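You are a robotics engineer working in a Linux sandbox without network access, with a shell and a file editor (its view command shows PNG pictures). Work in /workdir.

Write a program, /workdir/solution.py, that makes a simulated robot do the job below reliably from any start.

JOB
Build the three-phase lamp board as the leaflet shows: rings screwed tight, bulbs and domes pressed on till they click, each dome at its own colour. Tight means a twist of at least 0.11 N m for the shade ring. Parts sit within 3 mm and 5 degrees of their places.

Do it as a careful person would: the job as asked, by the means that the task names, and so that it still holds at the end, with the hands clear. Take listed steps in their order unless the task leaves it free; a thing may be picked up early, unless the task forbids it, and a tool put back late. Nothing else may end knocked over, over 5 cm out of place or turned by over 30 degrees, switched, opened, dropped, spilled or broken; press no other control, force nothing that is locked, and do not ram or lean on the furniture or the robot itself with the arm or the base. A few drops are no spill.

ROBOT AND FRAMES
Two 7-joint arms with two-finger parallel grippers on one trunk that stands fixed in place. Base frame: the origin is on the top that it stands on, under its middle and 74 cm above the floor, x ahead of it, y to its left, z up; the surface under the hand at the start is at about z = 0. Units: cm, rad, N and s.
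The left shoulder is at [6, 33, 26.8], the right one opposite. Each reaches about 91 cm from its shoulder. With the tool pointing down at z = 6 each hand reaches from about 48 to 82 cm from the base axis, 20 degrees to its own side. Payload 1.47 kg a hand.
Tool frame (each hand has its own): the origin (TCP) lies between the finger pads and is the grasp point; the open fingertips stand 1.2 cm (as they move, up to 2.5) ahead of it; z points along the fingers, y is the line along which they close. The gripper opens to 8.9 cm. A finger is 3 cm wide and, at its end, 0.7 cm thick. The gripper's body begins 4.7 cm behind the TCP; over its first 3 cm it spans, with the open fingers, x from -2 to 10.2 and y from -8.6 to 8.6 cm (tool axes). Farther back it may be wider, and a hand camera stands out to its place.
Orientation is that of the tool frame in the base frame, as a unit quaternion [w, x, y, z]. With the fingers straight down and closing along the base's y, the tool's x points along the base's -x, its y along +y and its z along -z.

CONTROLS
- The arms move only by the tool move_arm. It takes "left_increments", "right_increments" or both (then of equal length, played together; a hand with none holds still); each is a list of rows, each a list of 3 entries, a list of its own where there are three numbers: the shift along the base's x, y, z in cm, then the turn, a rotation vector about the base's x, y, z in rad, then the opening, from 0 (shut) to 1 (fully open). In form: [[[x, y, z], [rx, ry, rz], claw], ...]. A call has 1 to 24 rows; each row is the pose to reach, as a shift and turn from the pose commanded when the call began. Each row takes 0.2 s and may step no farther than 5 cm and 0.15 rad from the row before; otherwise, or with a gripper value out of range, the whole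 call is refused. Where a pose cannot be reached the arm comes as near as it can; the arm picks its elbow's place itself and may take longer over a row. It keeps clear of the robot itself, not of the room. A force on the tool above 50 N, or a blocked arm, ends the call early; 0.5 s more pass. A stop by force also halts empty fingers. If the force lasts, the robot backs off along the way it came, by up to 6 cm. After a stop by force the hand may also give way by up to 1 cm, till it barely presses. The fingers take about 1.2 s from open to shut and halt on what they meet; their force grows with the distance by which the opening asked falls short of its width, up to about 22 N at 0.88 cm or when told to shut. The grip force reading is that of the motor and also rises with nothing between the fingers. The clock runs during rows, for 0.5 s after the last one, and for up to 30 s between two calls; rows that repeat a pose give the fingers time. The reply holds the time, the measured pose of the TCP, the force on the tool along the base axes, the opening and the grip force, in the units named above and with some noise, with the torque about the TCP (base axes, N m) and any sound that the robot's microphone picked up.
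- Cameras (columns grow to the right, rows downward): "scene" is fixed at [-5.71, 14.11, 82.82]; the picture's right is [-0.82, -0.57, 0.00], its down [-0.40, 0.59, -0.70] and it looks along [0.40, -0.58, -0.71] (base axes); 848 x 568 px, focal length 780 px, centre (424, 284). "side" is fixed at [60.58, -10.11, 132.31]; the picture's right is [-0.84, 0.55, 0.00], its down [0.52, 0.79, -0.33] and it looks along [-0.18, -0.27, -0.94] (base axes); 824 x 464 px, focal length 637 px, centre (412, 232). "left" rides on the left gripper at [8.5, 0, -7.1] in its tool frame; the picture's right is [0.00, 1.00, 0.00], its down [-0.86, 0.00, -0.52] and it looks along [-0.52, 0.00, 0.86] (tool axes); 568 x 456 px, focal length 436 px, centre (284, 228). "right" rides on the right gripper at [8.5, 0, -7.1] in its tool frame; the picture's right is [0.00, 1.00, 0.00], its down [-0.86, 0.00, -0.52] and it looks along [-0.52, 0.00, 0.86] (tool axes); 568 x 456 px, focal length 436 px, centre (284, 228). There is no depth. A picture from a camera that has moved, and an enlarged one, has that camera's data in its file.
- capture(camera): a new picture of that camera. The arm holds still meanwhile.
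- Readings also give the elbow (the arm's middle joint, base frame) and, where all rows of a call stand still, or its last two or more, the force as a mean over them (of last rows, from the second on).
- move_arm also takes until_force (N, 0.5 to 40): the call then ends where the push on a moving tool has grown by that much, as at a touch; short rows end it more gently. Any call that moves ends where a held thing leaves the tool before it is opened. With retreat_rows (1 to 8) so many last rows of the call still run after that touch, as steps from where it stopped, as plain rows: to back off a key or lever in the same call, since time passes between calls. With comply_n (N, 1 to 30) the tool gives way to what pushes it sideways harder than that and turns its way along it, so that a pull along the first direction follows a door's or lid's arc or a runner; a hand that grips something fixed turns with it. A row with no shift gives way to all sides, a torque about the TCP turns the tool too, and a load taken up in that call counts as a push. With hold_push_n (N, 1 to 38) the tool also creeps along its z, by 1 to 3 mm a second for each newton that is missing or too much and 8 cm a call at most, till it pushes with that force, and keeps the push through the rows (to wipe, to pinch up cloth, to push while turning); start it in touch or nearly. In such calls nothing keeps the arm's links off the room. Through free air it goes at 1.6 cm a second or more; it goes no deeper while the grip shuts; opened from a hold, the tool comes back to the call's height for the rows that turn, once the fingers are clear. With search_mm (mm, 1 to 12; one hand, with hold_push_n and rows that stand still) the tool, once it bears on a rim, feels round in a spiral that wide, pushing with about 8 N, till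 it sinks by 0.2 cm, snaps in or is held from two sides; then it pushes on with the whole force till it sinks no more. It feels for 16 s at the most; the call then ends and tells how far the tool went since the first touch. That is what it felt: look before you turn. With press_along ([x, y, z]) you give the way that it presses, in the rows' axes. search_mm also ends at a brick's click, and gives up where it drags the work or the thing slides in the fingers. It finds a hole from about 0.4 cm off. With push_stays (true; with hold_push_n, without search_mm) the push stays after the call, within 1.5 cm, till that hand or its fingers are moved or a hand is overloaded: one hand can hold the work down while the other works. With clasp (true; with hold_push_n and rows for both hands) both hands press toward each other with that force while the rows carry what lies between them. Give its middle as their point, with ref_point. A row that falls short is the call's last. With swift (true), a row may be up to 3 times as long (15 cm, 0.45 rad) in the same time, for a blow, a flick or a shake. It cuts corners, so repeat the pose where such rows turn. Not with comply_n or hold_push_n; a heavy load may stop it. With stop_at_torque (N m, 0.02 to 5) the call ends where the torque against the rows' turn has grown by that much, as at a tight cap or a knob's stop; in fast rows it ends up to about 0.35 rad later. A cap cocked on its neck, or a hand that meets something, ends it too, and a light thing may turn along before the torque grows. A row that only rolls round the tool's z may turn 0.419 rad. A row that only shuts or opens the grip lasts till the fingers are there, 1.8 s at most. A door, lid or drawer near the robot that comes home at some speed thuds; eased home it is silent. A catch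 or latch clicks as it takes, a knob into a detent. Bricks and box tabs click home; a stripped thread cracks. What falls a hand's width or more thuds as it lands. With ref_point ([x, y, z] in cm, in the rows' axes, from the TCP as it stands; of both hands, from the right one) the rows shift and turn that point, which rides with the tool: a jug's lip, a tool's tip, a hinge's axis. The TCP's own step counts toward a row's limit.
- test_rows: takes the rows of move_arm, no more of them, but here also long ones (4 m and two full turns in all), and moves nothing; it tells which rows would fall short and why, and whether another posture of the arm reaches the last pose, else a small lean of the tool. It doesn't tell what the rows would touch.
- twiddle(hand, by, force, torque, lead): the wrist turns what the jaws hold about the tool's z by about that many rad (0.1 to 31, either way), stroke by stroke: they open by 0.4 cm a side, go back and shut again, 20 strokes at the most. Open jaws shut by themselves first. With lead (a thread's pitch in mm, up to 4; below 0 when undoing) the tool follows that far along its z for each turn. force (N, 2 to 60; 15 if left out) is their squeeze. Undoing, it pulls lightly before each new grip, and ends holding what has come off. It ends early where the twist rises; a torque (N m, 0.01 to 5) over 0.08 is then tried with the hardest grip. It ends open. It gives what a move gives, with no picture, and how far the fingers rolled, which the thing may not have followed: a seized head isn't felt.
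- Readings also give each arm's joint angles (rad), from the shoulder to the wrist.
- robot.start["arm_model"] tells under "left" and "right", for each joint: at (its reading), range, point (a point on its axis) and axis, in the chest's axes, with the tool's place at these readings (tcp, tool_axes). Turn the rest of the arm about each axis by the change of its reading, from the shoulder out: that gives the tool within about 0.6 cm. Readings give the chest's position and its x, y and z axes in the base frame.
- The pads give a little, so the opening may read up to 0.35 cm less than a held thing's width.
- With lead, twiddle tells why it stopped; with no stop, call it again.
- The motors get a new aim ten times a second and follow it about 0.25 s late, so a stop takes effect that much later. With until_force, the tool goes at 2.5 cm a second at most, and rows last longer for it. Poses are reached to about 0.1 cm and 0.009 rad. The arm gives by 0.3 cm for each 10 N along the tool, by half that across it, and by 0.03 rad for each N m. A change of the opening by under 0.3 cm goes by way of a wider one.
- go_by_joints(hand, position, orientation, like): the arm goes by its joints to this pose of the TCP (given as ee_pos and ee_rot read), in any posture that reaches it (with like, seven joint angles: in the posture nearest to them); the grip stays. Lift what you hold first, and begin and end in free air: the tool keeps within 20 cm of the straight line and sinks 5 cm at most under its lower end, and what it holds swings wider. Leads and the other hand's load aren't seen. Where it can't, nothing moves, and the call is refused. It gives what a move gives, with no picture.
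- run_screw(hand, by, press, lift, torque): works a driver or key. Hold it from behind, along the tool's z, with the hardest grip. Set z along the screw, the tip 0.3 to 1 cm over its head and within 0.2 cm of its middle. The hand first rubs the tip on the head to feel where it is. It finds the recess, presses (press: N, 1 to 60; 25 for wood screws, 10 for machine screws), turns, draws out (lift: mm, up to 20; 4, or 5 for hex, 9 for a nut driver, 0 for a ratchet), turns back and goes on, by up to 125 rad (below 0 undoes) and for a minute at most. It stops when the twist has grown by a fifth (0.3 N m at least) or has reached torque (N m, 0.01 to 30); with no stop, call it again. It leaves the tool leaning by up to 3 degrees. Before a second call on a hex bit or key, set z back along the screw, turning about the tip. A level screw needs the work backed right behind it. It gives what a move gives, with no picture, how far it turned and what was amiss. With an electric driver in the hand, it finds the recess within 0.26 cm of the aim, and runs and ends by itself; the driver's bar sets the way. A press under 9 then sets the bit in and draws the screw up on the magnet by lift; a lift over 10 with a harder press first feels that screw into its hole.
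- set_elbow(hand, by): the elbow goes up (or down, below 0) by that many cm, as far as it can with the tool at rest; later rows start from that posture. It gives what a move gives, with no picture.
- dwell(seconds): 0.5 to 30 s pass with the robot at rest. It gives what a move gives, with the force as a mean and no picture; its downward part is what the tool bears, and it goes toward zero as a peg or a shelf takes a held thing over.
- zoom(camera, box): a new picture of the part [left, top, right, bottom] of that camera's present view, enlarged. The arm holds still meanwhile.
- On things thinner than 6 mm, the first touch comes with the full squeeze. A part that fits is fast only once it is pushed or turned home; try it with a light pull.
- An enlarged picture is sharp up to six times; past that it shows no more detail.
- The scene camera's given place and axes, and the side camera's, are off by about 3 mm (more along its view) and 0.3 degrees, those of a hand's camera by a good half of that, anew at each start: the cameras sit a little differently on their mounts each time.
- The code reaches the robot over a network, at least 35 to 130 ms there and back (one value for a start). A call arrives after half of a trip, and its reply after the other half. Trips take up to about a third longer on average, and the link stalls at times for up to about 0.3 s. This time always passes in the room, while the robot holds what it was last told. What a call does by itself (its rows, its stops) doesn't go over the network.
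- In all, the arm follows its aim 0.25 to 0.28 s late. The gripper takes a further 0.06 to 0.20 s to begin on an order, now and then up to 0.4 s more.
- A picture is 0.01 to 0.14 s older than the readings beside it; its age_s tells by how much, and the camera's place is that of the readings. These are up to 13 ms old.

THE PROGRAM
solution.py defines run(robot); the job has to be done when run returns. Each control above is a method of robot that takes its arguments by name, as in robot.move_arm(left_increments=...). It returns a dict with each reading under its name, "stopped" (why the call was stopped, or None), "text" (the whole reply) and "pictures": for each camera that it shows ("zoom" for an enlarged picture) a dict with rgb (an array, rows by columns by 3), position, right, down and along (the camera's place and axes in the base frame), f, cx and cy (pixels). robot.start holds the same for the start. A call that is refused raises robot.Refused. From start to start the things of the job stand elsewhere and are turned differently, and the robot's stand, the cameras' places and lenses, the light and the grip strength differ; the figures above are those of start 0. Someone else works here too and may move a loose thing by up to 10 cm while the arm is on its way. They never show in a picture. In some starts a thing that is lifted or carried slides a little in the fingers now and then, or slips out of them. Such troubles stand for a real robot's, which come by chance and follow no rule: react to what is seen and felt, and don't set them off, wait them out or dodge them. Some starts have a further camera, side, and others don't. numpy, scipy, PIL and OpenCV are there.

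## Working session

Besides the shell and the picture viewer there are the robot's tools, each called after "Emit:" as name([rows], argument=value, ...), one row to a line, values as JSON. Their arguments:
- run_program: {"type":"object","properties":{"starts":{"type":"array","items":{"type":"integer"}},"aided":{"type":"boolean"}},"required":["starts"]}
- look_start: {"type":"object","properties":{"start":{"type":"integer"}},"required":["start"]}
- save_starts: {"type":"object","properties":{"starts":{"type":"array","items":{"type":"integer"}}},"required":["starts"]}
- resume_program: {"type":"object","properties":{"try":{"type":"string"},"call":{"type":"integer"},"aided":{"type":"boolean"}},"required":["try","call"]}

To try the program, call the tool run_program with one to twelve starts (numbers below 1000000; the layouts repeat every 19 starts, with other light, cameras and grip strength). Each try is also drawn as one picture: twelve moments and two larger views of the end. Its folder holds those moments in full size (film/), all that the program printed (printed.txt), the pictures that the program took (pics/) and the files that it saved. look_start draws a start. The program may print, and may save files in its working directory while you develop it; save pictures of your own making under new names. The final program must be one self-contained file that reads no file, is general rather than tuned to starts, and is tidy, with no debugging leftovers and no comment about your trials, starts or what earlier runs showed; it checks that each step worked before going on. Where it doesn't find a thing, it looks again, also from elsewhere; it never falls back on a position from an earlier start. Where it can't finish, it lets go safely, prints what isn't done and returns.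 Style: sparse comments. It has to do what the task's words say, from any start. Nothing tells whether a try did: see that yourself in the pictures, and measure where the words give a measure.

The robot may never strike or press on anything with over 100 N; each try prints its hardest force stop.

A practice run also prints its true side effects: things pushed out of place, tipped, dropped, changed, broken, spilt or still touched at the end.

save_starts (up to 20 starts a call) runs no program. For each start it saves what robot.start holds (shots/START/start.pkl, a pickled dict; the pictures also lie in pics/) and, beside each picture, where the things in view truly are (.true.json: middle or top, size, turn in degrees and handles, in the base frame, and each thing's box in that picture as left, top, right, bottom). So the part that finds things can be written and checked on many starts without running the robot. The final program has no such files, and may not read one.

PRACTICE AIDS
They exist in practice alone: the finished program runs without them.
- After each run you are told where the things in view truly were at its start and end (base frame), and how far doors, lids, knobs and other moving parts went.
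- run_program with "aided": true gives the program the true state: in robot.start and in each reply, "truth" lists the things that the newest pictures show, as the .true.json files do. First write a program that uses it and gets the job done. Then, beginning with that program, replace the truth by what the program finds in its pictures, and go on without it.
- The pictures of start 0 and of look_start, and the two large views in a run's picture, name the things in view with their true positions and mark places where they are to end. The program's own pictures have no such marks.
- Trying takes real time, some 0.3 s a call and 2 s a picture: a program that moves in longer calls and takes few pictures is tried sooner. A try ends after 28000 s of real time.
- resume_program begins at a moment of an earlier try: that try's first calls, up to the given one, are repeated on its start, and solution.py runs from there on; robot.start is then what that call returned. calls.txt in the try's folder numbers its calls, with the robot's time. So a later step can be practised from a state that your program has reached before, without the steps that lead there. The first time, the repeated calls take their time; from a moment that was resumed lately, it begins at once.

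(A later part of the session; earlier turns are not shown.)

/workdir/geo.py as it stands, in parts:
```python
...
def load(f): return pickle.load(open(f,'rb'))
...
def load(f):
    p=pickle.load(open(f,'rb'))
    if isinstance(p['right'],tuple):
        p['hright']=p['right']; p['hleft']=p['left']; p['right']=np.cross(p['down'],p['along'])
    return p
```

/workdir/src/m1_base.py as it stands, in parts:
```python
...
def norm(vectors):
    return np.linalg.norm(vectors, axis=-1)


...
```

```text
      [570] move_arm {'stopped': 'stopped in row 2 (right hand): it sank and bears again, or is held from two sides; the commanded pose is now the measured one', 'the right tool went since the first touch': [0.07, 0.5, -1.18]}
    [571] search [0.52 0.   0.58] F=[-0.1, -0.8, 0.5] Mz=-0.03 w=1.35 z=15.28 [([35.7, -23.8, 8.3], 92.0, 3, 2.0), ([35.4, -23.7, 3.5], -88.0, 0, 0.0)]
    [576] done              F=[-0.3, 0.6, -0.9] Mz=0.02 w=2.36 z=27.03 [([35.6, -23.7, 7.7], 92.0, 2, 1.5), ([35.4, -23.7, 3.5], -88.0, 0, 0.0)]
Done.

start 11: the program ran to its end; ended at 767 s after 562 calls; force stops 0; side effects: none; picture: runs/023_start11/film.png
truly, at the start (base frame, cm): lamp board middle [31.4, -19.5, 3.5], turned -90.0 degrees; front plate middle [20.6, -15.5, 1.4], turned -95.0 degrees; guard bow middle [30.9, -38.1, 6.6], turned -2.0 degrees; shade ring middle [18.1, 1.6, 0.6], turned -165.0 degrees; push-in bulb middle [29.4, -4.8, 2.3], turned -156.0 degrees; red lamp dome middle [26.5, 6.1, 2.9], turned 120.0 degrees; shade ring middle [36.4, 1.4, 0.6], turned -163.0 degrees; push-in bulb middle [42.8, -17.7, 2.7], turned -92.0 degrees; yellow lamp dome middle [48.2, 11.2, 2.9], turned 82.0 degrees; shade ring middle [42.9, -2.3, 0.6], turned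 -10.0 degrees; push-in bulb middle [41.0, -28.8, 2.3], turned 8.0 degrees; blue lamp dome middle [9.2, -1.0, 2.9], turned 41.0 degrees; lamp board leaflet middle [57.2, -15.0, 13.3], turned -90.0 degrees; fan regulator middle [40.0, 24.3, 2.0], turned -90.0 degrees; fuse holder middle [30.5, 17.0, 0.9], turned -87.0 degrees; clip-in socket middle [30.5, 24.3, 0.8], turned -93.0 degrees
truly, at the end (base frame, cm): lamp board middle [31.7, -19.5, 3.5], turned -91.0 degrees; front plate middle [31.7, -19.5, 4.2], turned -91.0 degrees; guard bow middle [30.9, -38.1, 6.6], turned -2.0 degrees; shade ring middle [31.6, -25.5, 5.0], turned -179.0 degrees; push-in bulb middle [31.8, -13.5, 8.0], turned -151.0 degrees; red lamp dome middle [31.8, -13.5, 8.6], turned 89.0 degrees; shade ring middle [31.8, -13.5, 5.0], turned 154.0 degrees; push-in bulb middle [31.7, -19.5, 8.0], turned -106.0 degrees; yellow lamp dome middle [31.7, -19.5, 8.6], turned 58.0 degrees; shade ring middle [31.7, -19.5, 5.0], turned -44.0 degrees; push-in bulb middle [31.6, -25.5, 8.0], turned 0.0 degrees; blue lamp dome middle [9.2, -1.0, 2.9], turned 41.0 degrees; neon indicator middle [21.0, 17.0, 1.1], turned -94.0 degrees; plate rest middle [20.6, -15.5, 0.6], turned -95.0 degrees; fuse holder middle [30.5, 17.0, 0.9], turned -87.0 degrees; clip-in socket middle [21.0, 24.3, 0.8], turned -89.0 degrees
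w=3.37 z=10.15 [([31.7, -19.5, 8.6], 58.0, 0, 5.7), ([31.7, -19.5, 3.5], -91.0, 0, 0.0)]
    [495] done     snap       F=[0.4, 0.0, 0.3] Mz=0.01 w=4.34 z=17.7 [([31.7, -19.5, 8.6], 58.0, 0, 5.7), ([31.7, -19.5, 3.5], -91.0, 0, 0.0)]
STEP fit ['dome', 6.0] 703.3
Trying again: the dome cannot be reached
    [496] trouble F=[0.4, 0.0, 0.3] Mz=0.01 w=4.34 z=17.7 [([31.7, -19.5, 3.5], -91.0, 0, 0.0)]
  survey -47 [(-36.0, 6.0, 47.6), (21.0, 66.0, 47.6)] [('board', array([ 31.7, -19.5,   0. ])), ('plate', array([ 31.7, -19.5,   4. ])), ('ring', array([ 31.8, -13.5,   4.4])), ('ring', array([ 31.7, -19.5,   4.4])), ('ring', array([ 31.6, -25.5,   4.4])), ('bulb', array([ 31.8, -13.5,   5.7])), ('bulb', array([ 31.7, -19.5,   5.7])), ('bulb', array([ 31.6, -25.5,   5.7])), ('dome', array([ 31.8, -13.5,   5.7])), ('dome', array([ 31.7, -19.5,   5.7])), ('bow', array([ 30.9 , -38.1 ,   0.45])), ('dome', array([ 9.2 , -1.  ,  0.05])), ('stand', array([ 30.9, -38.1,   0. ]))]
STEP fit ['dome', 6.0] 721.9
Trying again: the dome cannot be reached
    [511] trouble F=[-0.3, 0.3, 0.1] Mz=0.01 w=8.87 z=31.57 [([31.7, -19.5, 3.5], -91.0, 0, 0.0)]
  survey -47 [(-36.0, 6.0, 47.6), (21.0, 66.0, 47.6)] [('board', array([ 31.7, -19.5,   0. ])), ('plate', array([ 31.7, -19.5,   4. ])), ('ring', array([ 31.8, -13.5,   4.4])), ('ring', array([ 31.7, -19.5,   4.4])), ('ring', array([ 31.6, -25.5,   4.4])), ('bulb', array([ 31.8, -13.5,   5.7])), ('bulb', array([ 31.7, -19.5,   5.7])), ('bulb', array([ 31.6, -25.5,   5.7])), ('dome', array([ 31.8, -13.5,   5.7])), ('dome', array([ 31.7, -19.5,   5.7])), ('bow', array([ 30.9 , -38.1 ,   0.45])), ('dome', array([ 9.2 , -1.  ,  0.05])), ('stand', array([ 30.9, -38.1,   0. ]))]
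STEP fit ['dome', 6.0] 744.0
Trying again: the dome cannot be reached
    [528] trouble F=[0.2, 0.2, 0.1] Mz=0.0 w=8.87 z=31.6 [([31.7, -19.5, 3.5], -91.0, 0, 0.0)]
  survey -47 [(-36.0, 6.0, 47.6), (21.0, 66.0, 47.6)] [('board', array([ 31.7, -19.5,   0. ])), ('plate', array([ 31.7, -19.5,   4. ])), ('ring', array([ 31.8, -13.5,   4.4])), ('ring', array([ 31.7, -19.5,   4.4])), ('ring', array([ 31.6, -25.5,   4.4])), ('bulb', array([ 31.8, -13.5,   5.7])), ('bulb', array([ 31.7, -19.5,   5.7])), ('bulb', array([ 31.6, -25.5,   5.7])), ('dome', array([ 31.8, -13.5,   5.7])), ('dome', array([ 31.7, -19.5,   5.7])), ('bow', array([ 30.9 , -38.1 ,   0.45])), ('dome', array([ 9.2 , -1.  ,  0.05])), ('stand', array([ 30.9, -38.1,   0. ]))]
Not done: fit ['dome', 6.0]

start 13: the program crashed; ended at 73 s after 51 calls; force stops 0; side effects: none; picture: runs/023_start13/film.png
truly, at the start (base frame, cm): lamp board middle [31.7, -14.3, 3.5], turned -98.0 degrees; front plate middle [15.1, -16.0, 1.4], turned -125.0 degrees; guard bow middle [28.9, -33.7, 6.6], turned 6.0 degrees; shade ring middle [11.1, 2.6, 0.6], turned -28.0 degrees; push-in bulb middle [42.6, 0.2, 2.3], turned 100.0 degrees; red lamp dome middle [27.1, 10.0, 2.9], turned 92.0 degrees; shade ring middle [25.2, 4.0, 0.6], turned 94.0 degrees; push-in bulb middle [45.0, -12.4, 2.3], turned 5.0 degrees; yellow lamp dome middle [40.4, 11.2, 2.9], turned 13.0 degrees; shade ring middle [34.6, 2.9, 0.6], turned -17.0 degrees; push-in bulb middle [42.4, -25.2, 2.3], turned 83.0 degrees; blue lamp dome middle [10.7, 9.7, 2.9], turned 49.0 degrees; lamp board leaflet middle [57.9, -14.2, 13.3], turned -90.0 degrees; fan regulator middle [40.0, 29.3, 2.0], turned -90.0 degrees; fuse holder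 middle [30.5, 22.0, 0.9], turned -87.0 degrees; bulb block middle [41.5, -14.5, 0.7], turned -90.0 degrees
truly, at the end (base frame, cm): lamp board middle [31.7, -14.3, 3.5], turned -98.0 degrees; front plate middle [16.3, -14.6, 1.4], turned -124.0 degrees; guard bow middle [28.9, -33.7, 6.6], turned 6.0 degrees; shade ring middle [11.1, 2.6, 0.6], turned -28.0 degrees; push-in bulb middle [42.6, 0.2, 2.3], turned 100.0 degrees; red lamp dome middle [27.1, 10.0, 2.9], turned 92.0 degrees; shade ring middle [25.2, 4.0, 0.6], turned 94.0 degrees; push-in bulb middle [45.0, -12.4, 2.3], turned 5.0 degrees; yellow lamp dome middle [40.4, 11.2, 2.9], turned 13.0 degrees; shade ring middle [34.6, 2.9, 0.6], turned -17.0 degrees; push-in bulb middle [42.4, -25.2, 2.3], turned 83.0 degrees; blue lamp dome middle [10.7, 9.7, 2.9], turned 49.0 degrees; plate rest middle [15.1, -16.0, 0.6], turned -125.0 degrees; bulb block middle [41.5, -14.5, 0.7], turned -90.0 degrees; guard stand middle [28.8, -33.7, 1.8], turned 6.0 degrees; neon indicator middle [21.0, 22.0, 1.1], turned -94.0 degrees
it ['plate', 0.0] 24.4
  grasp plate [ 15.1 -16.    1.2] left 2.2 [-6.    0.    1.71] [ 1.29  0.06  0.    2.21 -0.    0.87 -0.89]
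      [46] move_arm {'stopped': 'stopped in row 6 (left hand): the held thing left the tool; the commanded pose is now the measured one'}
Trying again: stopped in row 6 (left hand): the held thing left the tool; the commanded pose is now the measured one
    [47] trouble F=[1.0, 0.1, -0.3] Mz=-0.01 w=0.0 z=14.98 [([31.7, -14.3, 3.5], -98.0, 0, 0.0)]
      [49] move_arm {'left hand out of reach, approached as far as the arm can': 'row 4 (row 4: the arm would meet the other arm; short by 2.2 cm and 0.0 rad)'}
Traceback (most recent call last):
  File "solution.py", line 973, in build
    step(*arguments)
    ~~~~^^^^^^^^^^^^
  File "solution.py", line 861, in fit
    hand, hold = self.pick(thing, seat)
                 ~~~~~~~~~^^^^^^^^^^^^^
  File "solution.py", line 791, in pick
    body.move(hand, tool_pos + (CARRY - thing.pos[2]) * UP, tool_rot)
    ~~~~~~~~~^^^^^^^^^^^^^^^^^^^^^^^^^^^^^^^^^^^^^^^^^^^^^^^^^^^^^^^^
  File "solution.py", line 527, in move
    return self.play(hand, self.rows(hand, pos, rot, step, 0.14), **options)
           ~~~~~~~~~^^^^^^^^^^^^^^^^^^^^^^^^^^^^^^^^^^^^^^^^^^^^^^^^^^^^^^^^
  File "solution.py", line 522, in play
    raise Trouble(stopped)
<run_path>.Trouble: stopped in row 6 (left hand): the held thing left the tool; the commanded pose is now the measured one

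During handling of the above exception, another exception occurred:

Traceback (most recent call last):
  File "solution.py", line 988, in run
    Job(robot).build()
    ~~~~~~~~~~~~~~~~^^
  File "solution.py", line 978, in build
    self.recover()
    ~~~~~~~~~~~~^^
  File "solution.py", line 959, in recover
    self.eyes.survey()
    ~~~~~~~~~~~~~~~~^^
  File "solution.py", line 576, in survey
    truth = truth + self.view('right', (*target, 0), 42, 'survey')
                    ~~~~~~~~~^^^^^^^^^^^^^^^^^^^^^^^^^^^^^^^^^^^^^
  File "solution.py", line 562, in view
    self.body.take(self.body.plans(hand, poses, FULL_WIDTH, costs=costs))
    ~~~~~~~~~~~~~~^^^^^^^^^^^^^^^^^^^^^^^^^^^^^^^^^^^^^^^^^^^^^^^^^^^^^^^
  File "solution.py", line 488, in take
    raise Trouble('no free way there')
<run_path>.Trouble: no free way there

start 15: the program ran to its end; ended at 707 s after 540 calls; force stops 0; side effects: none; picture: runs/023_start15/film.png
truly, at the start (base frame, cm): lamp board middle [34.7, -30.6, 3.5], turned -90.0 degrees; front plate middle [19.4, -31.3, 1.4], turned -78.0 degrees; guard bow middle [24.6, -49.1, 6.6], turned -2.0 degrees; shade ring middle [7.0, -17.3, 0.6], turned 92.0 degrees; push-in bulb middle [43.3, -15.1, 2.3], turned 67.0 degrees; red lamp dome middle [35.1, -1.8, 2.9], turned -125.0 degrees; shade ring middle [23.5, -9.8, 0.6], turned -86.0 degrees; push-in bulb middle [48.1, -35.1, 2.7], turned -92.0 degrees; yellow lamp dome middle [44.2, 2.0, 2.9], turned -81.0 degrees; shade ring middle [36.5, -12.3, 0.6], turned 71.0 degrees; push-in bulb middle [42.8, -40.5, 2.3], turned 58.0 degrees; blue lamp dome middle [26.4, 0.7, 2.9], turned 99.0 degrees; guard stand middle [24.6, -49.1, 1.8], turned -2.0 degrees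; fuse holder middle [35.5, 7.0, 0.9], turned -87.0 degrees; neon indicator middle [26.0, 7.0, 1.1], turned -94.0 degrees; lamp board leaflet middle [62.0, -26.0, 13.3], turned -91.0 degrees
truly, at the end (base frame, cm): lamp board middle [35.0, -30.5, 3.5], turned -90.0 degrees; front plate middle [35.0, -30.4, 4.2], turned -90.0 degrees; guard bow middle [35.0, -30.5, 7.7], turned 90.0 degrees; shade ring middle [35.0, -36.5, 5.0], turned 106.0 degrees; push-in bulb middle [35.0, -24.5, 8.0], turned 45.0 degrees; red lamp dome middle [35.0, -24.5, 8.6], turned -180.0 degrees; shade ring middle [35.0, -30.5, 5.0], turned -118.0 degrees; push-in bulb middle [35.0, -36.5, 8.0], turned -105.0 degrees; yellow lamp dome middle [35.0, -30.5, 8.6], turned -150.0 degrees; shade ring middle [35.0, -24.5, 5.0], turned 34.0 degrees; push-in bulb middle [35.0, -30.5, 8.0], turned 75.0 degrees; blue lamp dome middle [35.0, -36.5, 8.6], turned 30.0 degrees
21 -0.    1.93 -0.    1.    1.37]
    held dome error in tool [-0.02 -0.01  0.06] tilt 0 w 3.23
    held dome error in tool [ 0.02 -0.05  0.03] tilt 0 w 3.23
    [436] entry F=[0.9, 0.1, 0.0] Mz=0.0 w=3.23 z=15.16 [([35.0, -30.5, 13.5], -150.0, 0, 10.7), ([35.0, -30.5, 3.5], -90.0, 0, 0.0)]
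      [438] move_arm {'heard': 'snap'}
    [439] touch [-0.02 -0.04  0.08] F=[0.9, 0.8, 0.0] Mz=0.02 w=3.23 z=10.21 [([35.0, -30.5, 8.6], -150.0, 0, 5.7), ([35.0, -30.5, 3.5], -90.0, 0, 0.0)]
    [441] push [-0.02 -0.04  0.08] F=[-3.9, -3.0, 9.6] Mz=-0.01 w=3.23 z=10.21 [([35.0, -30.5, 8.6], -150.0, 0, 5.7), ([35.0, -30.5, 3.5], -90.0, 0, 0.0)]
    [447] done    snap       F=[0.6, 0.4, 0.3] Mz=-0.01 w=4.35 z=17.78 [([35.0, -30.5, 8.6], -150.0, 0, 5.7), ([35.0, -30.5, 3.5], -90.0, 0, 0.0)]
STEP fit ['dome', 6.0] 635.4
  grasp dome [26.4   0.7   0.05] right 3.5 [0.   0.   4.45] [ 1.03 -0.19 -0.    2.4  -0.    0.93  1.92]
    held dome error in tool [-0.09  0.02  0.01] tilt 0 w 3.33
    held dome error in tool [-0.03  0.04  0.1 ] tilt 0 w 3.33
    [468] entry F=[-0.9, 0.5, 0.2] Mz=0.0 w=3.33 z=15.2 [([35.1, -36.5, 13.6], 30.0, 0, 10.7), ([35.0, -30.5, 3.5], -90.0, 0, 0.0)]
    [473] touch [0.05 0.02 1.37] F=[-0.2, 0.2, 0.1] Mz=0.02 w=3.33 z=11.5 [([35.0, -36.5, 9.9], 30.0, 0, 7.0), ([35.0, -30.5, 3.5], -90.0, 0, 0.0)]
      [474] move_arm {'heard': 'snap'}
    [475] push8 [ 0.01 -0.04  0.07] F=[-3.4, -0.6, 5.0] Mz=0.05 w=3.33 z=10.2 [([35.0, -36.5, 8.6], 30.0, 1, 5.7), ([35.0, -30.5, 3.5], -90.0, 0, 0.0)]
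    [477] push [ 0.02 -0.04  0.07] F=[-6.8, 1.3, 10.3] Mz=-0.03 w=3.33 z=10.2 [([35.0, -36.5, 8.6], 30.0, 1, 5.7), ([35.0, -30.5, 3.5], -90.0, 0, 0.0)]
    [483] done         snap       F=[0.3, 0.2, 0.3] Mz=0.01 w=4.37 z=17.73 [([35.0, -36.5, 8.6], 30.0, 0, 5.7), ([35.0, -30.5, 3.5], -90.0, 0, 0.0)]
STEP fit ['bow', 0.0] 673.7
  grasp bow [ 24.6  -49.1    0.45] right 3.3 [ 0.   0.  13.1] [-0.71 -0.83  0.    2.61 -0.    1.36  2.46]
    held bow error in tool [ 0.04 -0.09  0.05] tilt 0 w 1.33
    held bow error in tool [-0.04 -0.07  0.08] tilt 0 w 1.33
    [505] entry F=[0.2, -0.4, -0.9] Mz=0.0 w=1.33 z=18.0 [([35.1, -30.5, 11.1], 90.0, 1, 4.9), ([35.0, -30.5, 3.5], -90.0, 0, 0.0)]
    [507] touch [ 0.04 -0.03  0.03] F=[0.1, 0.9, 0.9] Mz=0.06 w=1.33 z=14.57 [([35.0, -30.5, 7.7], 90.0, 0, 1.5), ([35.0, -30.5, 3.5], -90.0, 0, 0.0)]
    [512] done           F=[0.2, -1.3, 0.5] Mz=0.01 w=2.38 z=26.2 [([35.0, -30.5, 7.7], 90.0, 0, 1.5), ([35.0, -30.5, 3.5], -90.0, 0, 0.0)]
Done.

start 16: the program ran to its end; ended at 95 s after 71 calls; force stops 0; side effects: none; picture: runs/023_start16/film.png
truly, at the start (base frame, cm): lamp board middle [30.3, -12.1, 3.5], turned -92.0 degrees; front plate middle [19.8, -12.8, 1.4], turned -90.0 degrees; guard bow middle [28.0, -31.9, 6.6], turned -11.0 degrees; shade ring middle [4.7, -10.9, 0.6], turned -120.0 degrees; push-in bulb middle [40.7, -3.1, 2.3], turned 15.0 degrees; red lamp dome middle [31.1, 14.9, 2.9], turned -175.0 degrees; shade ring middle [28.0, 4.7, 0.6], turned -29.0 degrees; push-in bulb middle [40.1, -15.7, 2.7], turned -83.0 degrees; yellow lamp dome middle [38.5, 13.9, 2.9], turned 28.0 degrees; shade ring middle [39.8, 2.9, 0.6], turned 159.0 degrees; push-in bulb middle [40.8, -21.2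, 2.7], turned -83.0 degrees; blue lamp dome middle [9.0, 8.9, 2.9], turned -144.0 degrees; lamp board leaflet middle [56.3, -6.9, 13.3], turned -88.0 degrees; bulb block middle [40.1, -15.7, 0.7], turned -83.0 degrees; guard stand middle [28.0, -31.9, 1.8], turned -11.0 degrees; fan regulator middle [40.0, 29.3, 2.0], turned -90.0 degrees
truly, at the end (base frame, cm): lamp board middle [30.3, -12.1, 3.5], turned -92.0 degrees; front plate middle [19.8, -12.8, 1.4], turned -90.0 degrees; guard bow middle [28.0, -31.9, 6.6], turned -11.0 degrees; shade ring middle [4.7, -10.9, 0.6], turned -120.0 degrees; push-in bulb middle [40.7, -3.1, 2.3], turned 15.0 degrees; red lamp dome middle [31.1, 14.9, 2.9], turned -175.0 degrees; shade ring middle [28.0, 4.7, 0.6], turned -29.0 degrees; push-in bulb middle [40.1, -15.7, 2.7], turned -83.0 degrees; yellow lamp dome middle [38.5, 13.9, 2.9], turned 28.0 degrees; shade ring middle [39.8, 2.9, 0.6], turned 159.0 degrees; push-in bulb middle [40.8, -21.2, 2.7], turned -83.0 degrees; blue lamp dome middle [9.0, 8.9, 2.9], turned -144.0 degrees; neon indicator middle [21.0, 22.0, 1.1], turned -94.0 degrees; fuse holder middle [30.5, 22.0, 0.9], turned -87.0 degrees; plate rest middle [19.8, -12.8, 0.6], turned -90.0 degrees; clip-in socket middle [21.0, 29.3, 0.8], turned -89.0 degrees
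([28. ,  4.7,  0. ])), ('bulb', array([ 40.1, -15.7,   0.4])), ('dome', array([38.5 , 13.9 ,  0.05])), ('ring', array([39.8,  2.9,  0. ])), ('bulb', array([ 40.8, -21.2,   0.4])), ('dome', array([9.  , 8.9 , 0.05])), ('stand', array([ 28. , -31.9,   0. ]))]
STEP fit ['plate', 0.0] 21.8
Trying again: the plate cannot be reached
    [19] trouble F=[0.0, -0.4, -0.4] Mz=0.03 w=8.88 z=31.51 [([30.3, -12.1, 3.5], -92.0, 0, 0.0)]
  survey -42 [(-27.9, 14.1, 46.6), (29.1, 74.1, 46.6)] [('board', array([ 30.3, -12.1,   0. ])), ('plate', array([ 19.8, -12.8,   1.2])), ('bow', array([ 28.  , -31.9 ,   0.45])), ('ring', array([  4.7, -10.9,   0. ])), ('bulb', array([40.7, -3.1,  0. ])), ('dome', array([31.1 , 14.9 ,  0.05])), ('ring', array([28. ,  4.7,  0. ])), ('bulb', array([ 40.1, -15.7,   0.4])), ('dome', array([38.5 , 13.9 ,  0.05])), ('ring', array([39.8,  2.9,  0. ])), ('bulb', array([ 40.8, -21.2,   0.4])), ('dome', array([9.  , 8.9 , 0.05])), ('stand', array([ 28. , -31.9,   0. ]))]
STEP fit ['plate', 0.0] 46.9
Trying again: the plate cannot be reached
    [38] trouble F=[-0.3, 0.4, 0.5] Mz=0.0 w=8.88 z=31.49 [([30.3, -12.1, 3.5], -92.0, 0, 0.0)]
  survey -42 [(-27.9, 14.1, 46.6), (29.1, 74.1, 46.6)] [('board', array([ 30.3, -12.1,   0. ])), ('plate', array([ 19.8, -12.8,   1.2])), ('bow', array([ 28.  , -31.9 ,   0.45])), ('ring', array([  4.7, -10.9,   0. ])), ('bulb', array([40.7, -3.1,  0. ])), ('dome', array([31.1 , 14.9 ,  0.05])), ('ring', array([28. ,  4.7,  0. ])), ('bulb', array([ 40.1, -15.7,   0.4])), ('dome', array([38.5 , 13.9 ,  0.05])), ('ring', array([39.8,  2.9,  0. ])), ('bulb', array([ 40.8, -21.2,   0.4])), ('dome', array([9.  , 8.9 , 0.05])), ('stand', array([ 28. , -31.9,   0. ]))]
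STEP fit ['plate', 0.0] 70.4
Trying again: the plate cannot be reached
    [54] trouble F=[-0.3, -0.1, 0.0] Mz=-0.03 w=8.88 z=31.51 [([30.3, -12.1, 3.5], -92.0, 0, 0.0)]
  survey -42 [(-27.9, 14.1, 46.6), (29.1, 74.1, 46.6)] [('board', array([ 30.3, -12.1,   0. ])), ('plate', array([ 19.8, -12.8,   1.2])), ('bow', array([ 28.  , -31.9 ,   0.45])), ('ring', array([  4.7, -10.9,   0. ])), ('bulb', array([40.7, -3.1,  0. ])), ('dome', array([31.1 , 14.9 ,  0.05])), ('ring', array([28. ,  4.7,  0. ])), ('bulb', array([ 40.1, -15.7,   0.4])), ('dome', array([38.5 , 13.9 ,  0.05])), ('ring', array([39.8,  2.9,  0. ])), ('bulb', array([ 40.8, -21.2,   0.4])), ('dome', array([9.  , 8.9 , 0.05])), ('stand', array([ 28. , -31.9,   0. ]))]
Not done: fit ['plate', 0.0]
```

```bash
cd /workdir; grep -H "MOVED\|refused\|test_rows\|out of reach\|Trying" runs/023*/printed.txt | cut -c1-220; echo; grep -h "held" runs/023*/printed.txt | python3 -c "
import sys,re,numpy as np
for l in sys.stdin:
    m=re.search(r'held (\w+) error in tool \[(.*?)\] tilt (\d+)',l)
    if m:
        e=np.array(m[2].split(),float)
        if np.abs(e).max()>0.17 or int(m[3])>1: print(l.strip())
"; grep -c "search \[" runs/023*/printed.txt; grep -h "grasp" runs/023*/printed.txt | grep -v "\[0\. *0\. \|\[ 0\. *0\. " | cut -c1-150; python3 - <<'EOF'
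import numpy as np,glob
S=np.vstack([np.load(f) for f in glob.glob('/workdir/runs/023*/swings.npy')]); print(len(S),np.sort(S[:,-1])[-8:])
EOF
grep -h "tight" runs/023*/printed.txt | grep -v STEP | cut -c1-75 | head -40
```

```text
runs/023_start0/printed.txt:   MOVED board [ 37.1 -51.1   0. ] [ 37.8 -51.2   0. ] -1.5533430342749535 -1.6406094968746698
runs/023_start1/printed.txt:Trying again: the fingers did not close on the dome
runs/023_start11/printed.txt:Trying again: the dome cannot be reached
runs/023_start11/printed.txt:Trying again: the dome cannot be reached
runs/023_start11/printed.txt:Trying again: the dome cannot be reached
runs/023_start13/printed.txt:Trying again: stopped in row 6 (left hand): the held thing left the tool; the commanded pose is now the measured one
runs/023_start13/printed.txt:      [49] move_arm {'left hand out of reach, approached as far as the arm can': 'row 4 (row 4: the arm would meet the other arm; short by 2.2 cm and 0.0 rad)'}
runs/023_start15/printed.txt:   refused right [ 0.2  -0.36  0.01  2.62 -0.47  1.18  2.3 ] it found no way there; nothing moved
runs/023_start15/printed.txt:   refused right [ 0.62 -0.53 -0.05  2.64 -0.19  1.38  0.92] it found no way there; nothing moved
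runs/023_start15/printed.txt:   refused right [ 0.21 -0.4   0.    2.58 -0.45  1.26  2.28] it found no way there; nothing moved
runs/023_start15/printed.txt:   refused right [ 0.16 -0.27  0.01  2.53 -0.39  1.25  2.47] it found no way there; nothing moved
runs/023_start16/printed.txt:Trying again: the plate cannot be reached
runs/023_start16/printed.txt:Trying again: the plate cannot be reached
runs/023_start16/printed.txt:Trying again: the plate cannot be reached
runs/023_start5/printed.txt:Trying again: the fingers did not close on the ring

held plate error in tool [-0.18  0.07  0.01] tilt 0 w 5.61
held bow error in tool [ 0.02 -0.18  0.04] tilt 1 w 1.37
runs/023_start0/printed.txt:5
runs/023_start1/printed.txt:4
runs/023_start11/printed.txt:1
runs/023_start13/printed.txt:0
runs/023_start15/printed.txt:0
runs/023_start16/printed.txt:0
runs/023_start2/printed.txt:1
runs/023_start4/printed.txt:0
runs/023_start5/printed.txt:1
runs/023_start6/printed.txt:2
runs/023_start7/printed.txt:1
runs/023_start9/printed.txt:4
  grasp plate [ 19.2 -50.3   1.2] right 2.6 [6.   0.   1.71] [-0.94 -0.59  0.    2.81  0.    0.92  0.06]
  grasp ring [ 19.1 -33.3   0. ] right 2.0 [-0.29  0.    3.07] [-0.35 -0.78 -0.01  2.86  0.17  1.53 -2.81]
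  grasp plate [ 15.4 -16.6   1.2] left 2.1 [-6.06  0.    1.89] [ 1.44 -0.09 -0.14  2.45  0.19  0.56 -0.64]
  grasp plate [ 20.6 -15.5   1.2] left 1.4 [6.   0.   1.71] [ 0.8   0.45  0.6   1.76 -0.29  1.02 -0.15]
  grasp plate [ 15.1 -16.    1.2] left 2.2 [-6.    0.    1.71] [ 1.29  0.06  0.    2.21 -0.    0.87 -0.89]
  grasp plate [ 19.4 -31.3   1.2] right 1.0 [-6.64  0.    1.78] [ 1.21 -0.54  0.03  2.84 -0.35  1.52  2.73]
  grasp ring [  7.  -17.3   0. ] right 2.0 [-0.29  0.    3.07] [ 1.12 -0.72 -0.01  2.84  0.25  1.46 -2.67]
  grasp plate [ 19.2 -20.    1.2] left 2.8 [-0.06  0.    1.89] [ 1.37  0.2  -0.07  2.11  0.17  0.61 -0.46]
  grasp ring [10.7 -4.8  0. ] left 2.5 [-0.29  0.    3.07] [ 1.23 -0.03 -0.03  2.3   0.47  1.18 -2.31]
  grasp plate [ 19.2 -29.7   1.2] right 1.6 [-6.18  0.    1.92] [ 0.98 -0.68  0.01  2.85 -0.26  1.41  2.67]
  grasp ring [ 14.9 -12.    0. ] left 2.8 [-0.12  0.    2.94] [ 1.31  0.18 -0.02  2.    0.18  1.16 -2.51]
  grasp plate [ 21.1 -12.5   1.2] left 2.7 [-0.06  0.    1.89] [ 1.34 -0.01 -0.11  2.37  0.13  0.54 -0.39]
  grasp plate [ 15.9 -14.1   1.2] left 2.7 [-6.    0.    1.71] [ 1.3  -0.03 -0.    2.31  0.    0.85 -0.57]
  grasp dome [ 8.1  15.3   0.05] left 2.3 [-0.13  0.    4.74] [ 1.54 -0.83  0.    2.82 -0.07  1.4   2.89]
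  grasp dome [ 9.7  -1.3   0.05] right 0.8 [-0.84  0.    4.81] [ 1.01 -0.24 -0.03  2.53  0.7   1.29 -2.34]
  grasp plate [ 20.7 -28.7   1.2] left 1.9 [6.   0.   1.71] [ 0.95  1.15  1.05  0.81 -0.91  1.52  0.32]
  grasp bulb [ 41.  -39.3   0. ] left 2.6 [-0.34  0.    5.21] [ 1.12  0.93 -0.01  0.97  0.06  0.75 -0.11]
893 [0.17798823 0.19399728 0.19635975 0.19990979 0.21349999 0.25302776
 0.27133253 0.28796293]
    [160] tight 13.4 F=[-1.6, -0.7, 6.2] Mz=0.34 w=3.87 z=7.14 [([36.9, -45
    [245] tight 12.7 F=[-2.7, -0.5, 8.0] Mz=0.41 w=3.88 z=7.05 [([37.1, -51
    [397] tight 14.3 F=[-3.6, -0.3, 7.7] Mz=0.33 w=3.9 z=7.22 [([37.3, -57.
    [143] tight 12.6 F=[-2.7, 0.7, 8.7] Mz=0.34 w=3.87 z=7.15 [([30.1, -11.
    [226] tight 12.7 F=[-4.1, 2.1, 8.3] Mz=0.38 w=3.88 z=7.2 [([30.0, -17.2
    [314] tight 12.7 F=[-1.2, 2.2, 7.6] Mz=0.32 w=3.89 z=6.95 [([30.0, -23.
    [142] tight 12.7 F=[-0.6, 2.1, 8.3] Mz=0.34 w=3.89 z=7.21 [([31.8, -13.
    [231] tight 12.7 F=[-2.1, 1.7, 8.4] Mz=0.3 w=3.89 z=7.01 [([31.6, -19.4
    [322] tight 12.7 F=[-3.0, 2.4, 7.8] Mz=0.31 w=3.89 z=7.03 [([31.5, -25.
    [135] tight 12.6 F=[-2.1, -3.6, 9.2] Mz=0.38 w=3.87 z=7.21 [([34.8, -24
    [216] tight 12.8 F=[-4.4, -1.5, 7.3] Mz=0.29 w=3.98 z=7.22 [([34.9, -30
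    [297] tight 12.7 F=[-5.1, -0.1, 10.6] Mz=0.39 w=3.95 z=7.18 [([34.9, -3
    [134] tight 12.7 F=[-1.8, 3.1, 8.8] Mz=0.26 w=3.98 z=7.26 [([36.1, -12.
    [217] tight 12.7 F=[-3.3, 3.2, 8.2] Mz=0.29 w=3.91 z=7.18 [([35.9, -18.
    [298] tight 12.7 F=[-1.5, 3.8, 8.9] Mz=0.26 w=3.84 z=7.24 [([35.8, -24.
    [129] tight 12.6 F=[-1.3, -3.3, 9.1] Mz=0.39 w=3.9 z=7.06 [([35.1, -23.
    [210] tight 12.6 F=[-4.4, -2.0, 9.1] Mz=0.29 w=3.9 z=7.23 [([36.0, -29.
    [324] tight 12.7 F=[0.5, -1.4, 8.5] Mz=0.32 w=3.91 z=7.08 [([36.9, -35.
    [138] tight 12.6 F=[-1.9, 3.8, 9.3] Mz=0.29 w=3.95 z=7.27 [([34.7, -10.
    [262] tight 12.7 F=[-1.4, 2.8, 8.8] Mz=0.37 w=3.97 z=7.28 [([34.4, -16.
    [350] tight 12.7 F=[0.7, 0.8, 7.6] Mz=0.43 w=3.98 z=7.27 [([34.2, -22.7
    [137] tight 12.6 F=[-2.4, 0.3, 7.9] Mz=0.26 w=3.9 z=7.06 [([32.5, -10.8
    [222] tight 12.7 F=[-2.8, 3.5, 8.2] Mz=0.28 w=3.86 z=7.21 [([32.1, -16.
    [307] tight 12.7 F=[-0.5, 2.0, 8.6] Mz=0.31 w=4.02 z=7.28 [([32.0, -22.
    [139] tight 12.6 F=[-1.8, 2.6, 11.1] Mz=0.42 w=3.87 z=7.19 [([35.3, -13
    [229] tight 12.7 F=[-2.6, -1.1, 8.3] Mz=0.41 w=3.86 z=7.17 [([35.3, -19
    [322] tight 12.7 F=[-3.1, 1.0, 7.7] Mz=0.32 w=3.81 z=6.96 [([35.4, -25.
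    [143] tight 12.6 F=[-1.7, 3.9, 9.5] Mz=0.29 w=3.99 z=7.24 [([34.4, -17.
    [233] tight 12.7 F=[-2.9, 1.0, 7.1] Mz=0.33 w=3.83 z=7.16 [([34.7, -23.
    [315] tight 12.7 F=[0.6, 5.1, 10.0] Mz=0.37 w=3.92 z=7.31 [([34.9, -29.
```

View /workdir/runs/023_start13/film.png

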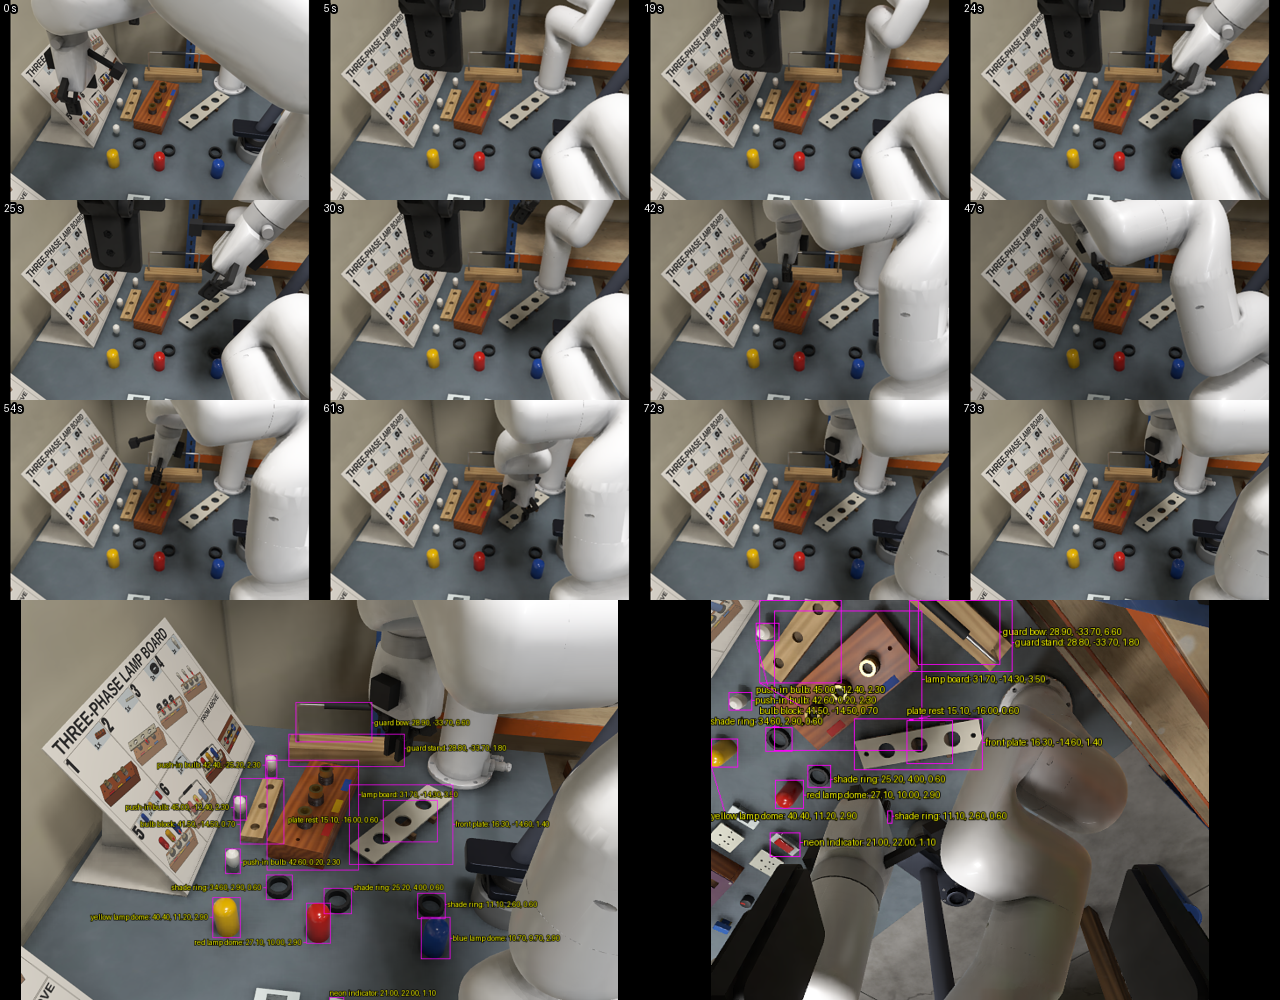

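```bash
cd /workdir && grep -B3 -A2 "did not close" runs/023*/printed.txt | cut -c1-210; sed -n '/tighten \[6.0\]/,/tight 14/p' runs/023_start0/printed.txt | cut -c1-170 | tail -42; python3 - <<'EOF'
import pickle,glob,numpy as np
for d in sorted(glob.glob('runs/02[23]_start*')):
    i=int(d.split('start')[1]); T={}
    import json
    for f in glob.glob(f'shots/{i}/pics/*.true.json'):
        x=json.load(open(f)); x=x if isinstance(x,list) else x['things']
        for t in x: T.setdefault(t['name'],set()).add(tuple(t['centre']))
    seen=set()
    for f in sorted(glob.glob(d+'/d*.pkl')):
        r=pickle.load(open(f,'rb'))
        for t in r['truth'] or []:
            if t['name'] in T and t['foot_top_z'][0]<1.3 and t['name']!='lamp board':
                dd=min(np.linalg.norm(np.array(c)-t['centre']) for c in T[t['name']])
                key=(t['name'],round(t['centre'][0]),round(t['centre'][1]))
                if dd>0.3 and key not in seen: seen.add(key); print(f,t['name'],t['centre'],round(dd,1),len(T[t['name']]))
EOF
```

```text
runs/023_start1/printed.txt-    [443] done         snap       F=[0.3, -0.1, 0.5] Mz=-0.03 w=4.36 z=17.72 [([30.6, -11.2, 8.6], -122.0, 0, 5.7), ([30.4, -17.2, 3.5], -92.0, 0, 0.0)]
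runs/023_start1/printed.txt-STEP fit ['dome', 0.0] 608.5
runs/023_start1/printed.txt-  grasp dome [44.   10.5   0.05] left 3.7 [0.   0.   4.45] [ 0.53 -0.03  0.    2.23 -0.    0.94  2.26]
runs/023_start1/printed.txt:Trying again: the fingers did not close on the dome
runs/023_start1/printed.txt-    [450] trouble F=[0.3, 1.1, 0.6] Mz=0.0 w=0.0 z=4.48 [([30.4, -17.2, 3.5], -92.0, 0, 0.0)]
runs/023_start1/printed.txt-  survey -42 [(-35.5, 6.5, 48.8), (21.5, 66.5, 48.8)] [('board', array([ 30.4, -17.2,   0. ])), ('plate', array([ 30.4, -17.2,   4. ])), ('ring', array([ 30.61, -11.2 ,   4.4 ])), ('
--
runs/023_start5/printed.txt-    [138] tight 12.6 F=[-1.9, 3.8, 9.3] Mz=0.29 w=3.95 z=7.27 [([34.7, -10.3, 5.0], -29.0, 0, 4.4), ([34.4, -16.3, 3.5], -93.0, 0, 0.0)]
runs/023_start5/printed.txt-STEP fit ['ring', 0.0] 211.3
runs/023_start5/printed.txt-  grasp ring [47.   2.2  0. ] left 3.6 [0.   0.   2.64] [ 0.64  0.22  0.    1.98  0.    0.94 -0.93]
runs/023_start5/printed.txt:Trying again: the fingers did not close on the ring
runs/023_start5/printed.txt-    [148] trouble F=[0.2, -0.2, -0.1] Mz=0.01 w=0.01 z=2.61 [([34.4, -16.3, 3.5], -93.0, 0, 0.0)]
runs/023_start5/printed.txt-  survey -42 [(-35.5, 6.5, 53.8), (21.5, 66.5, 53.8)] [('board', array([ 34.3, -16.2,   0. ])), ('plate', array([ 34.3, -16.2,   4. ])), ('ring', array([ 34.61, -10.21,   4.4 ])), ('
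    [300] stroke 5.7 False F=[0.7, -1.6, 5.6] Mz=-0.04 w=3.92 z=7.17 [([37.2, -57.1, 5.2], -129.0, 0, 4.6), ([37.1, -51.1, 3.5], -89.0, 0, 0.0)]
    [306] stroke 7.6 False F=[-3.0, -2.0, 3.9] Mz=-0.03 w=3.97 z=7.21 [([37.2, -57.1, 5.2], 122.0, 0, 4.6), ([37.1, -51.1, 3.5], -89.0, 0, 0.0)]
    [312] stroke 9.5 False F=[-2.4, 0.6, 5.4] Mz=0.03 w=3.96 z=7.11 [([37.2, -57.2, 5.1], 13.0, 0, 4.5), ([37.1, -51.2, 3.5], -89.0, 0, 0.0)]
    [318] stroke 11.4 False F=[-0.9, -0.9, 4.3] Mz=-0.03 w=3.88 z=7.16 [([37.2, -57.2, 5.0], -96.0, 0, 4.4), ([37.2, -51.2, 3.5], -89.0, 0, 0.0)]
    [323] stroke 13.0 True F=[-1.1, 0.1, 0.1] Mz=-0.12 w=3.97 z=7.21 [([37.2, -57.2, 5.0], 172.0, 0, 4.4), ([37.1, -51.2, 3.5], -89.0, 0, 0.0)]
     snug 0.13 [ 37.28 -57.06   7.25] 3.98
     snug 0.17 [ 37.28 -57.09   7.17] 3.98
     snug 0.14 [ 37.29 -57.08   7.1 ] 3.98
     snug 0.15 [ 37.29 -57.09   7.04] 3.95
     snug 0.08 [ 37.3  -57.08   6.99] 3.95
     snug 0.02 [ 37.3  -57.08   6.9 ] 3.92
     snug 0.02 [ 37.32 -57.09   6.83] 3.9
    [334] stroke 13.3 False F=[-2.4, 1.3, 9.5] Mz=0.02 w=3.9 z=6.83 [([37.2, -57.2, 5.0], 171.0, 0, 4.4), ([37.1, -51.2, 3.5], -89.0, 0, 0.0)]
    [340] stroke 13.3 True F=[-0.2, -1.0, 0.2] Mz=-0.11 w=3.94 z=7.2 [([37.2, -57.2, 5.0], 169.0, 0, 4.4), ([37.1, -51.2, 3.5], -89.0, 0, 0.0)]
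     snug 0.18 [ 37.21 -57.18   7.12] 3.95
     snug 0.25 [ 37.21 -57.14   7.05] 4.0
     snug 0.18 [ 37.22 -57.13   7.  ] 4.0
     snug 0.1 [ 37.24 -57.15   6.92] 4.0
     snug 0.1 [ 37.23 -57.14   6.85] 3.93
    [350] stroke 13.6 False F=[-2.2, 0.7, 7.5] Mz=0.1 w=3.93 z=6.85 [([37.2, -57.2, 5.0], 168.0, 0, 4.4), ([37.1, -51.2, 3.5], -89.0, 0, 0.0)]
    [356] stroke 13.6 True F=[-0.4, -1.3, 0.3] Mz=-0.12 w=3.96 z=7.17 [([37.2, -57.2, 5.0], 168.0, 0, 4.4), ([37.2, -51.2, 3.5], -90.0, 0, 0.0)]
     snug 0.22 [ 37.17 -57.15   7.27] 3.94
     snug 0.2 [ 37.17 -57.14   7.19] 3.94
     snug 0.18 [ 37.17 -57.12   7.13] 4.02
     snug 0.16 [ 37.18 -57.09   7.08] 4.02
     snug 0.11 [ 37.21 -57.1    7.  ] 4.02
     snug 0.08 [ 37.23 -57.1    6.94] 3.96
     snug 0.05 [ 37.21 -57.11   6.86] 3.95
    [367] stroke 13.9 False F=[-2.1, 0.0, 7.7] Mz=0.05 w=3.95 z=6.86 [([37.2, -57.2, 5.0], 167.0, 0, 4.4), ([37.2, -51.2, 3.5], -90.0, 0, 0.0)]
    [373] stroke 14.0 True F=[-0.9, 0.4, 0.9] Mz=-0.03 w=3.93 z=7.22 [([37.2, -57.2, 5.0], 167.0, 0, 4.4), ([37.2, -51.2, 3.5], -90.0, 0, 0.0)]
     snug 0.19 [ 37.13 -57.01   7.28] 3.97
     snug 0.23 [ 37.14 -57.     7.19] 3.97
     snug 0.19 [ 37.15 -57.01   7.15] 4.01
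     snug 0.12 [ 37.15 -57.03   7.07] 4.01
     snug 0.1 [ 37.16 -57.01   7.01] 4.01
     snug 0.1 [ 37.17 -57.05   6.92] 3.95
     snug 0.03 [ 37.16 -57.05   6.86] 3.95
    [385] stroke 14.3 False F=[-3.3, 0.9, 8.5] Mz=0.03 w=3.95 z=6.86 [([37.1, -57.1, 5.0], 166.0, 0, 4.4), ([37.2, -51.1, 3.5], -91.0, 0, 0.0)]
    [391] stroke 14.3 True F=[1.6, -1.2, 0.0] Mz=-0.07 w=3.87 z=7.18 [([37.2, -57.1, 5.0], 164.0, 0, 4.4), ([37.4, -51.1, 3.5], -93.0, 0, 0.0)]
     snug 0.3 [ 37.27 -57.15   7.27] 3.88
     snug 0.33 [ 37.26 -57.15   7.22] 3.9
    [397] tight 14.3 F=[-3.6, -0.3, 7.7] Mz=0.33 w=3.9 z=7.22 [([37.3, -57.1, 5.0], 162.0, 0, 4.4), ([37.8, -51.2, 3.5], -94.0, 0, 0.0)]
runs/023_start1/d004_survey.pkl clip-in socket [21.0, 29.3, 0.8] 9.5 1
runs/023_start1/d087_trouble_.pkl yellow lamp dome [39.2, 4.3, 2.9] 7.8 1
runs/023_start11/d004_survey.pkl clip-in socket [21.0, 24.3, 0.8] 9.5 1
runs/023_start13/d011_trouble_.pkl front plate [16.3, -14.6, 1.4] 1.8 1
runs/023_start4/d004_survey.pkl clip-in socket [26.0, 14.3, 0.8] 9.5 1
runs/023_start5/d029_trouble_.pkl shade ring [40.8, 5.7, 0.6] 7.1 3
runs/023_start9/d004_survey.pkl clip-in socket [26.0, 19.3, 0.8] 9.5 1
```

```bash
cd /workdir && python3 - <<'EOF'
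import glob,re
for f in sorted(glob.glob('runs/02[23]_start*/printed.txt')):
    L=open(f).read().split('STEP')
    for a,b in zip(L,L[1:]):
        if b.startswith(' tighten'):
            d=[l for l in a.split('\n') if '] done' in l]
            def rel(l):
                t=eval(l[l.index('[(['):]); return t[0][1]-t[1][1], t[1][1]
            r0,b0=rel(d[-1]); out=[]
            for l in b.split('\n'):
                if ('stroke' in l and 'True' in l) or '] tight' in l:
                    r,bb=rel(l); out.append(f"{(r0-r+180)%360-180:.0f}")
                elif 'snug' in l: out.append(l.split()[1])
            print(f[5:16],' '.join(out)[:150],'board',bb-b0)
EOF
```

```text
022_start3/ 4 0.05 0.13 0.22 0.37 12 board 0.0
022_start3/ 9 0.22 0.12 0.13 -0.03 0.06 0.23 0.45 14 board 0.0
022_start3/ 9 0.17 0.3 0.37 16 board 0.0
023_start0/ 3 0.15 0.19 0.15 0.06 0.1 0.08 10 0.23 0.23 0.18 0.19 0.1 0.1 0.14 11 0.29 0.34 12 board -3.0
023_start0/ 9 -0.04 -0.01 0.1 0.3 0.41 13 board 0.0
023_start0/ 24 0.13 0.17 0.14 0.15 0.08 0.02 0.02 27 0.18 0.25 0.18 0.1 0.1 27 0.22 0.2 0.18 0.16 0.11 0.08 0.05 28 0.19 0.23 0.19 0.12 0.1 0.1 0.03 28 0.3 0.33 2 board -5.0
023_start1/ 6 0.07 -0.04 0.11 0.2 0.34 11 board 0.0
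023_start1/ 8 -0.04 0.16 0.18 0.37 0.38 13 board 0.0
023_start1/ 7 0.11 0.25 0.19 0.18 0.13 -0.01 0.11 0.31 0.32 13 board -1.0
023_start11 3 0.15 0.17 0.33 0.34 13 board 0.0
023_start11 -1 0.02 0.12 0.16 0.17 0.18 0.08 0.01 0.04 0.18 0.33 0.3 14 board 0.0
023_start11 7 0.12 0.09 0.1 0.01 0.14 0.25 0.31 13 board 0.0
023_start15 5 0.11 0.17 0.31 0.38 11 board -1.0
023_start15 6 0.12 0.29 0.29 13 board 1.0
023_start15 6 0.19 0.24 0.39 14 board 0.0
023_start2/ 4 0.21 0.26 9 board 0.0
023_start2/ 6 0.02 0.11 0.26 0.29 11 board 1.0
023_start2/ 6 0.2 0.26 11 board 0.0
023_start4/ 4 0.08 0.07 -0.02 0.09 0.15 0.31 0.39 12 board 0.0
023_start4/ 5 0.11 0.23 0.29 12 board 0.0
023_start4/ 8 0.01 0.03 0.07 0.18 0.26 0.32 14 board 0.0
023_start5/ 4 0.17 0.23 0.29 11 board 0.0
023_start5/ 5 0.2 0.25 0.37 12 board 0.0
023_start5/ 5 0.13 0.25 0.21 0.43 14 board -1.0
023_start6/ 2 0.11 0.15 0.16 0.25 0.21 0.18 0.05 0.06 0.26 0.26 12 board 0.0
023_start6/ 5 0.12 0.25 0.28 11 board 0.0
023_start6/ 3 0.09 0.15 0.27 0.31 13 board 0.0
023_start7/ 8 -0.02 0.02 0.23 0.25 0.42 13 board 0.0
023_start7/ 8 0.13 0.1 -0.02 0.17 0.21 0.41 12 board 0.0
023_start7/ 4 0.06 0.14 0.23 0.23 0.09 0.14 0.13 -0.05 0.21 0.32 14 board 0.0
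023_start9/ 4 0.16 0.23 0.29 11 board 0.0
023_start9/ 5 0.19 0.17 0.21 0.12 0.08 0.32 0.33 13 board 0.0
023_start9/ 6 0.21 0.21 0.37 14 board 0.0
```

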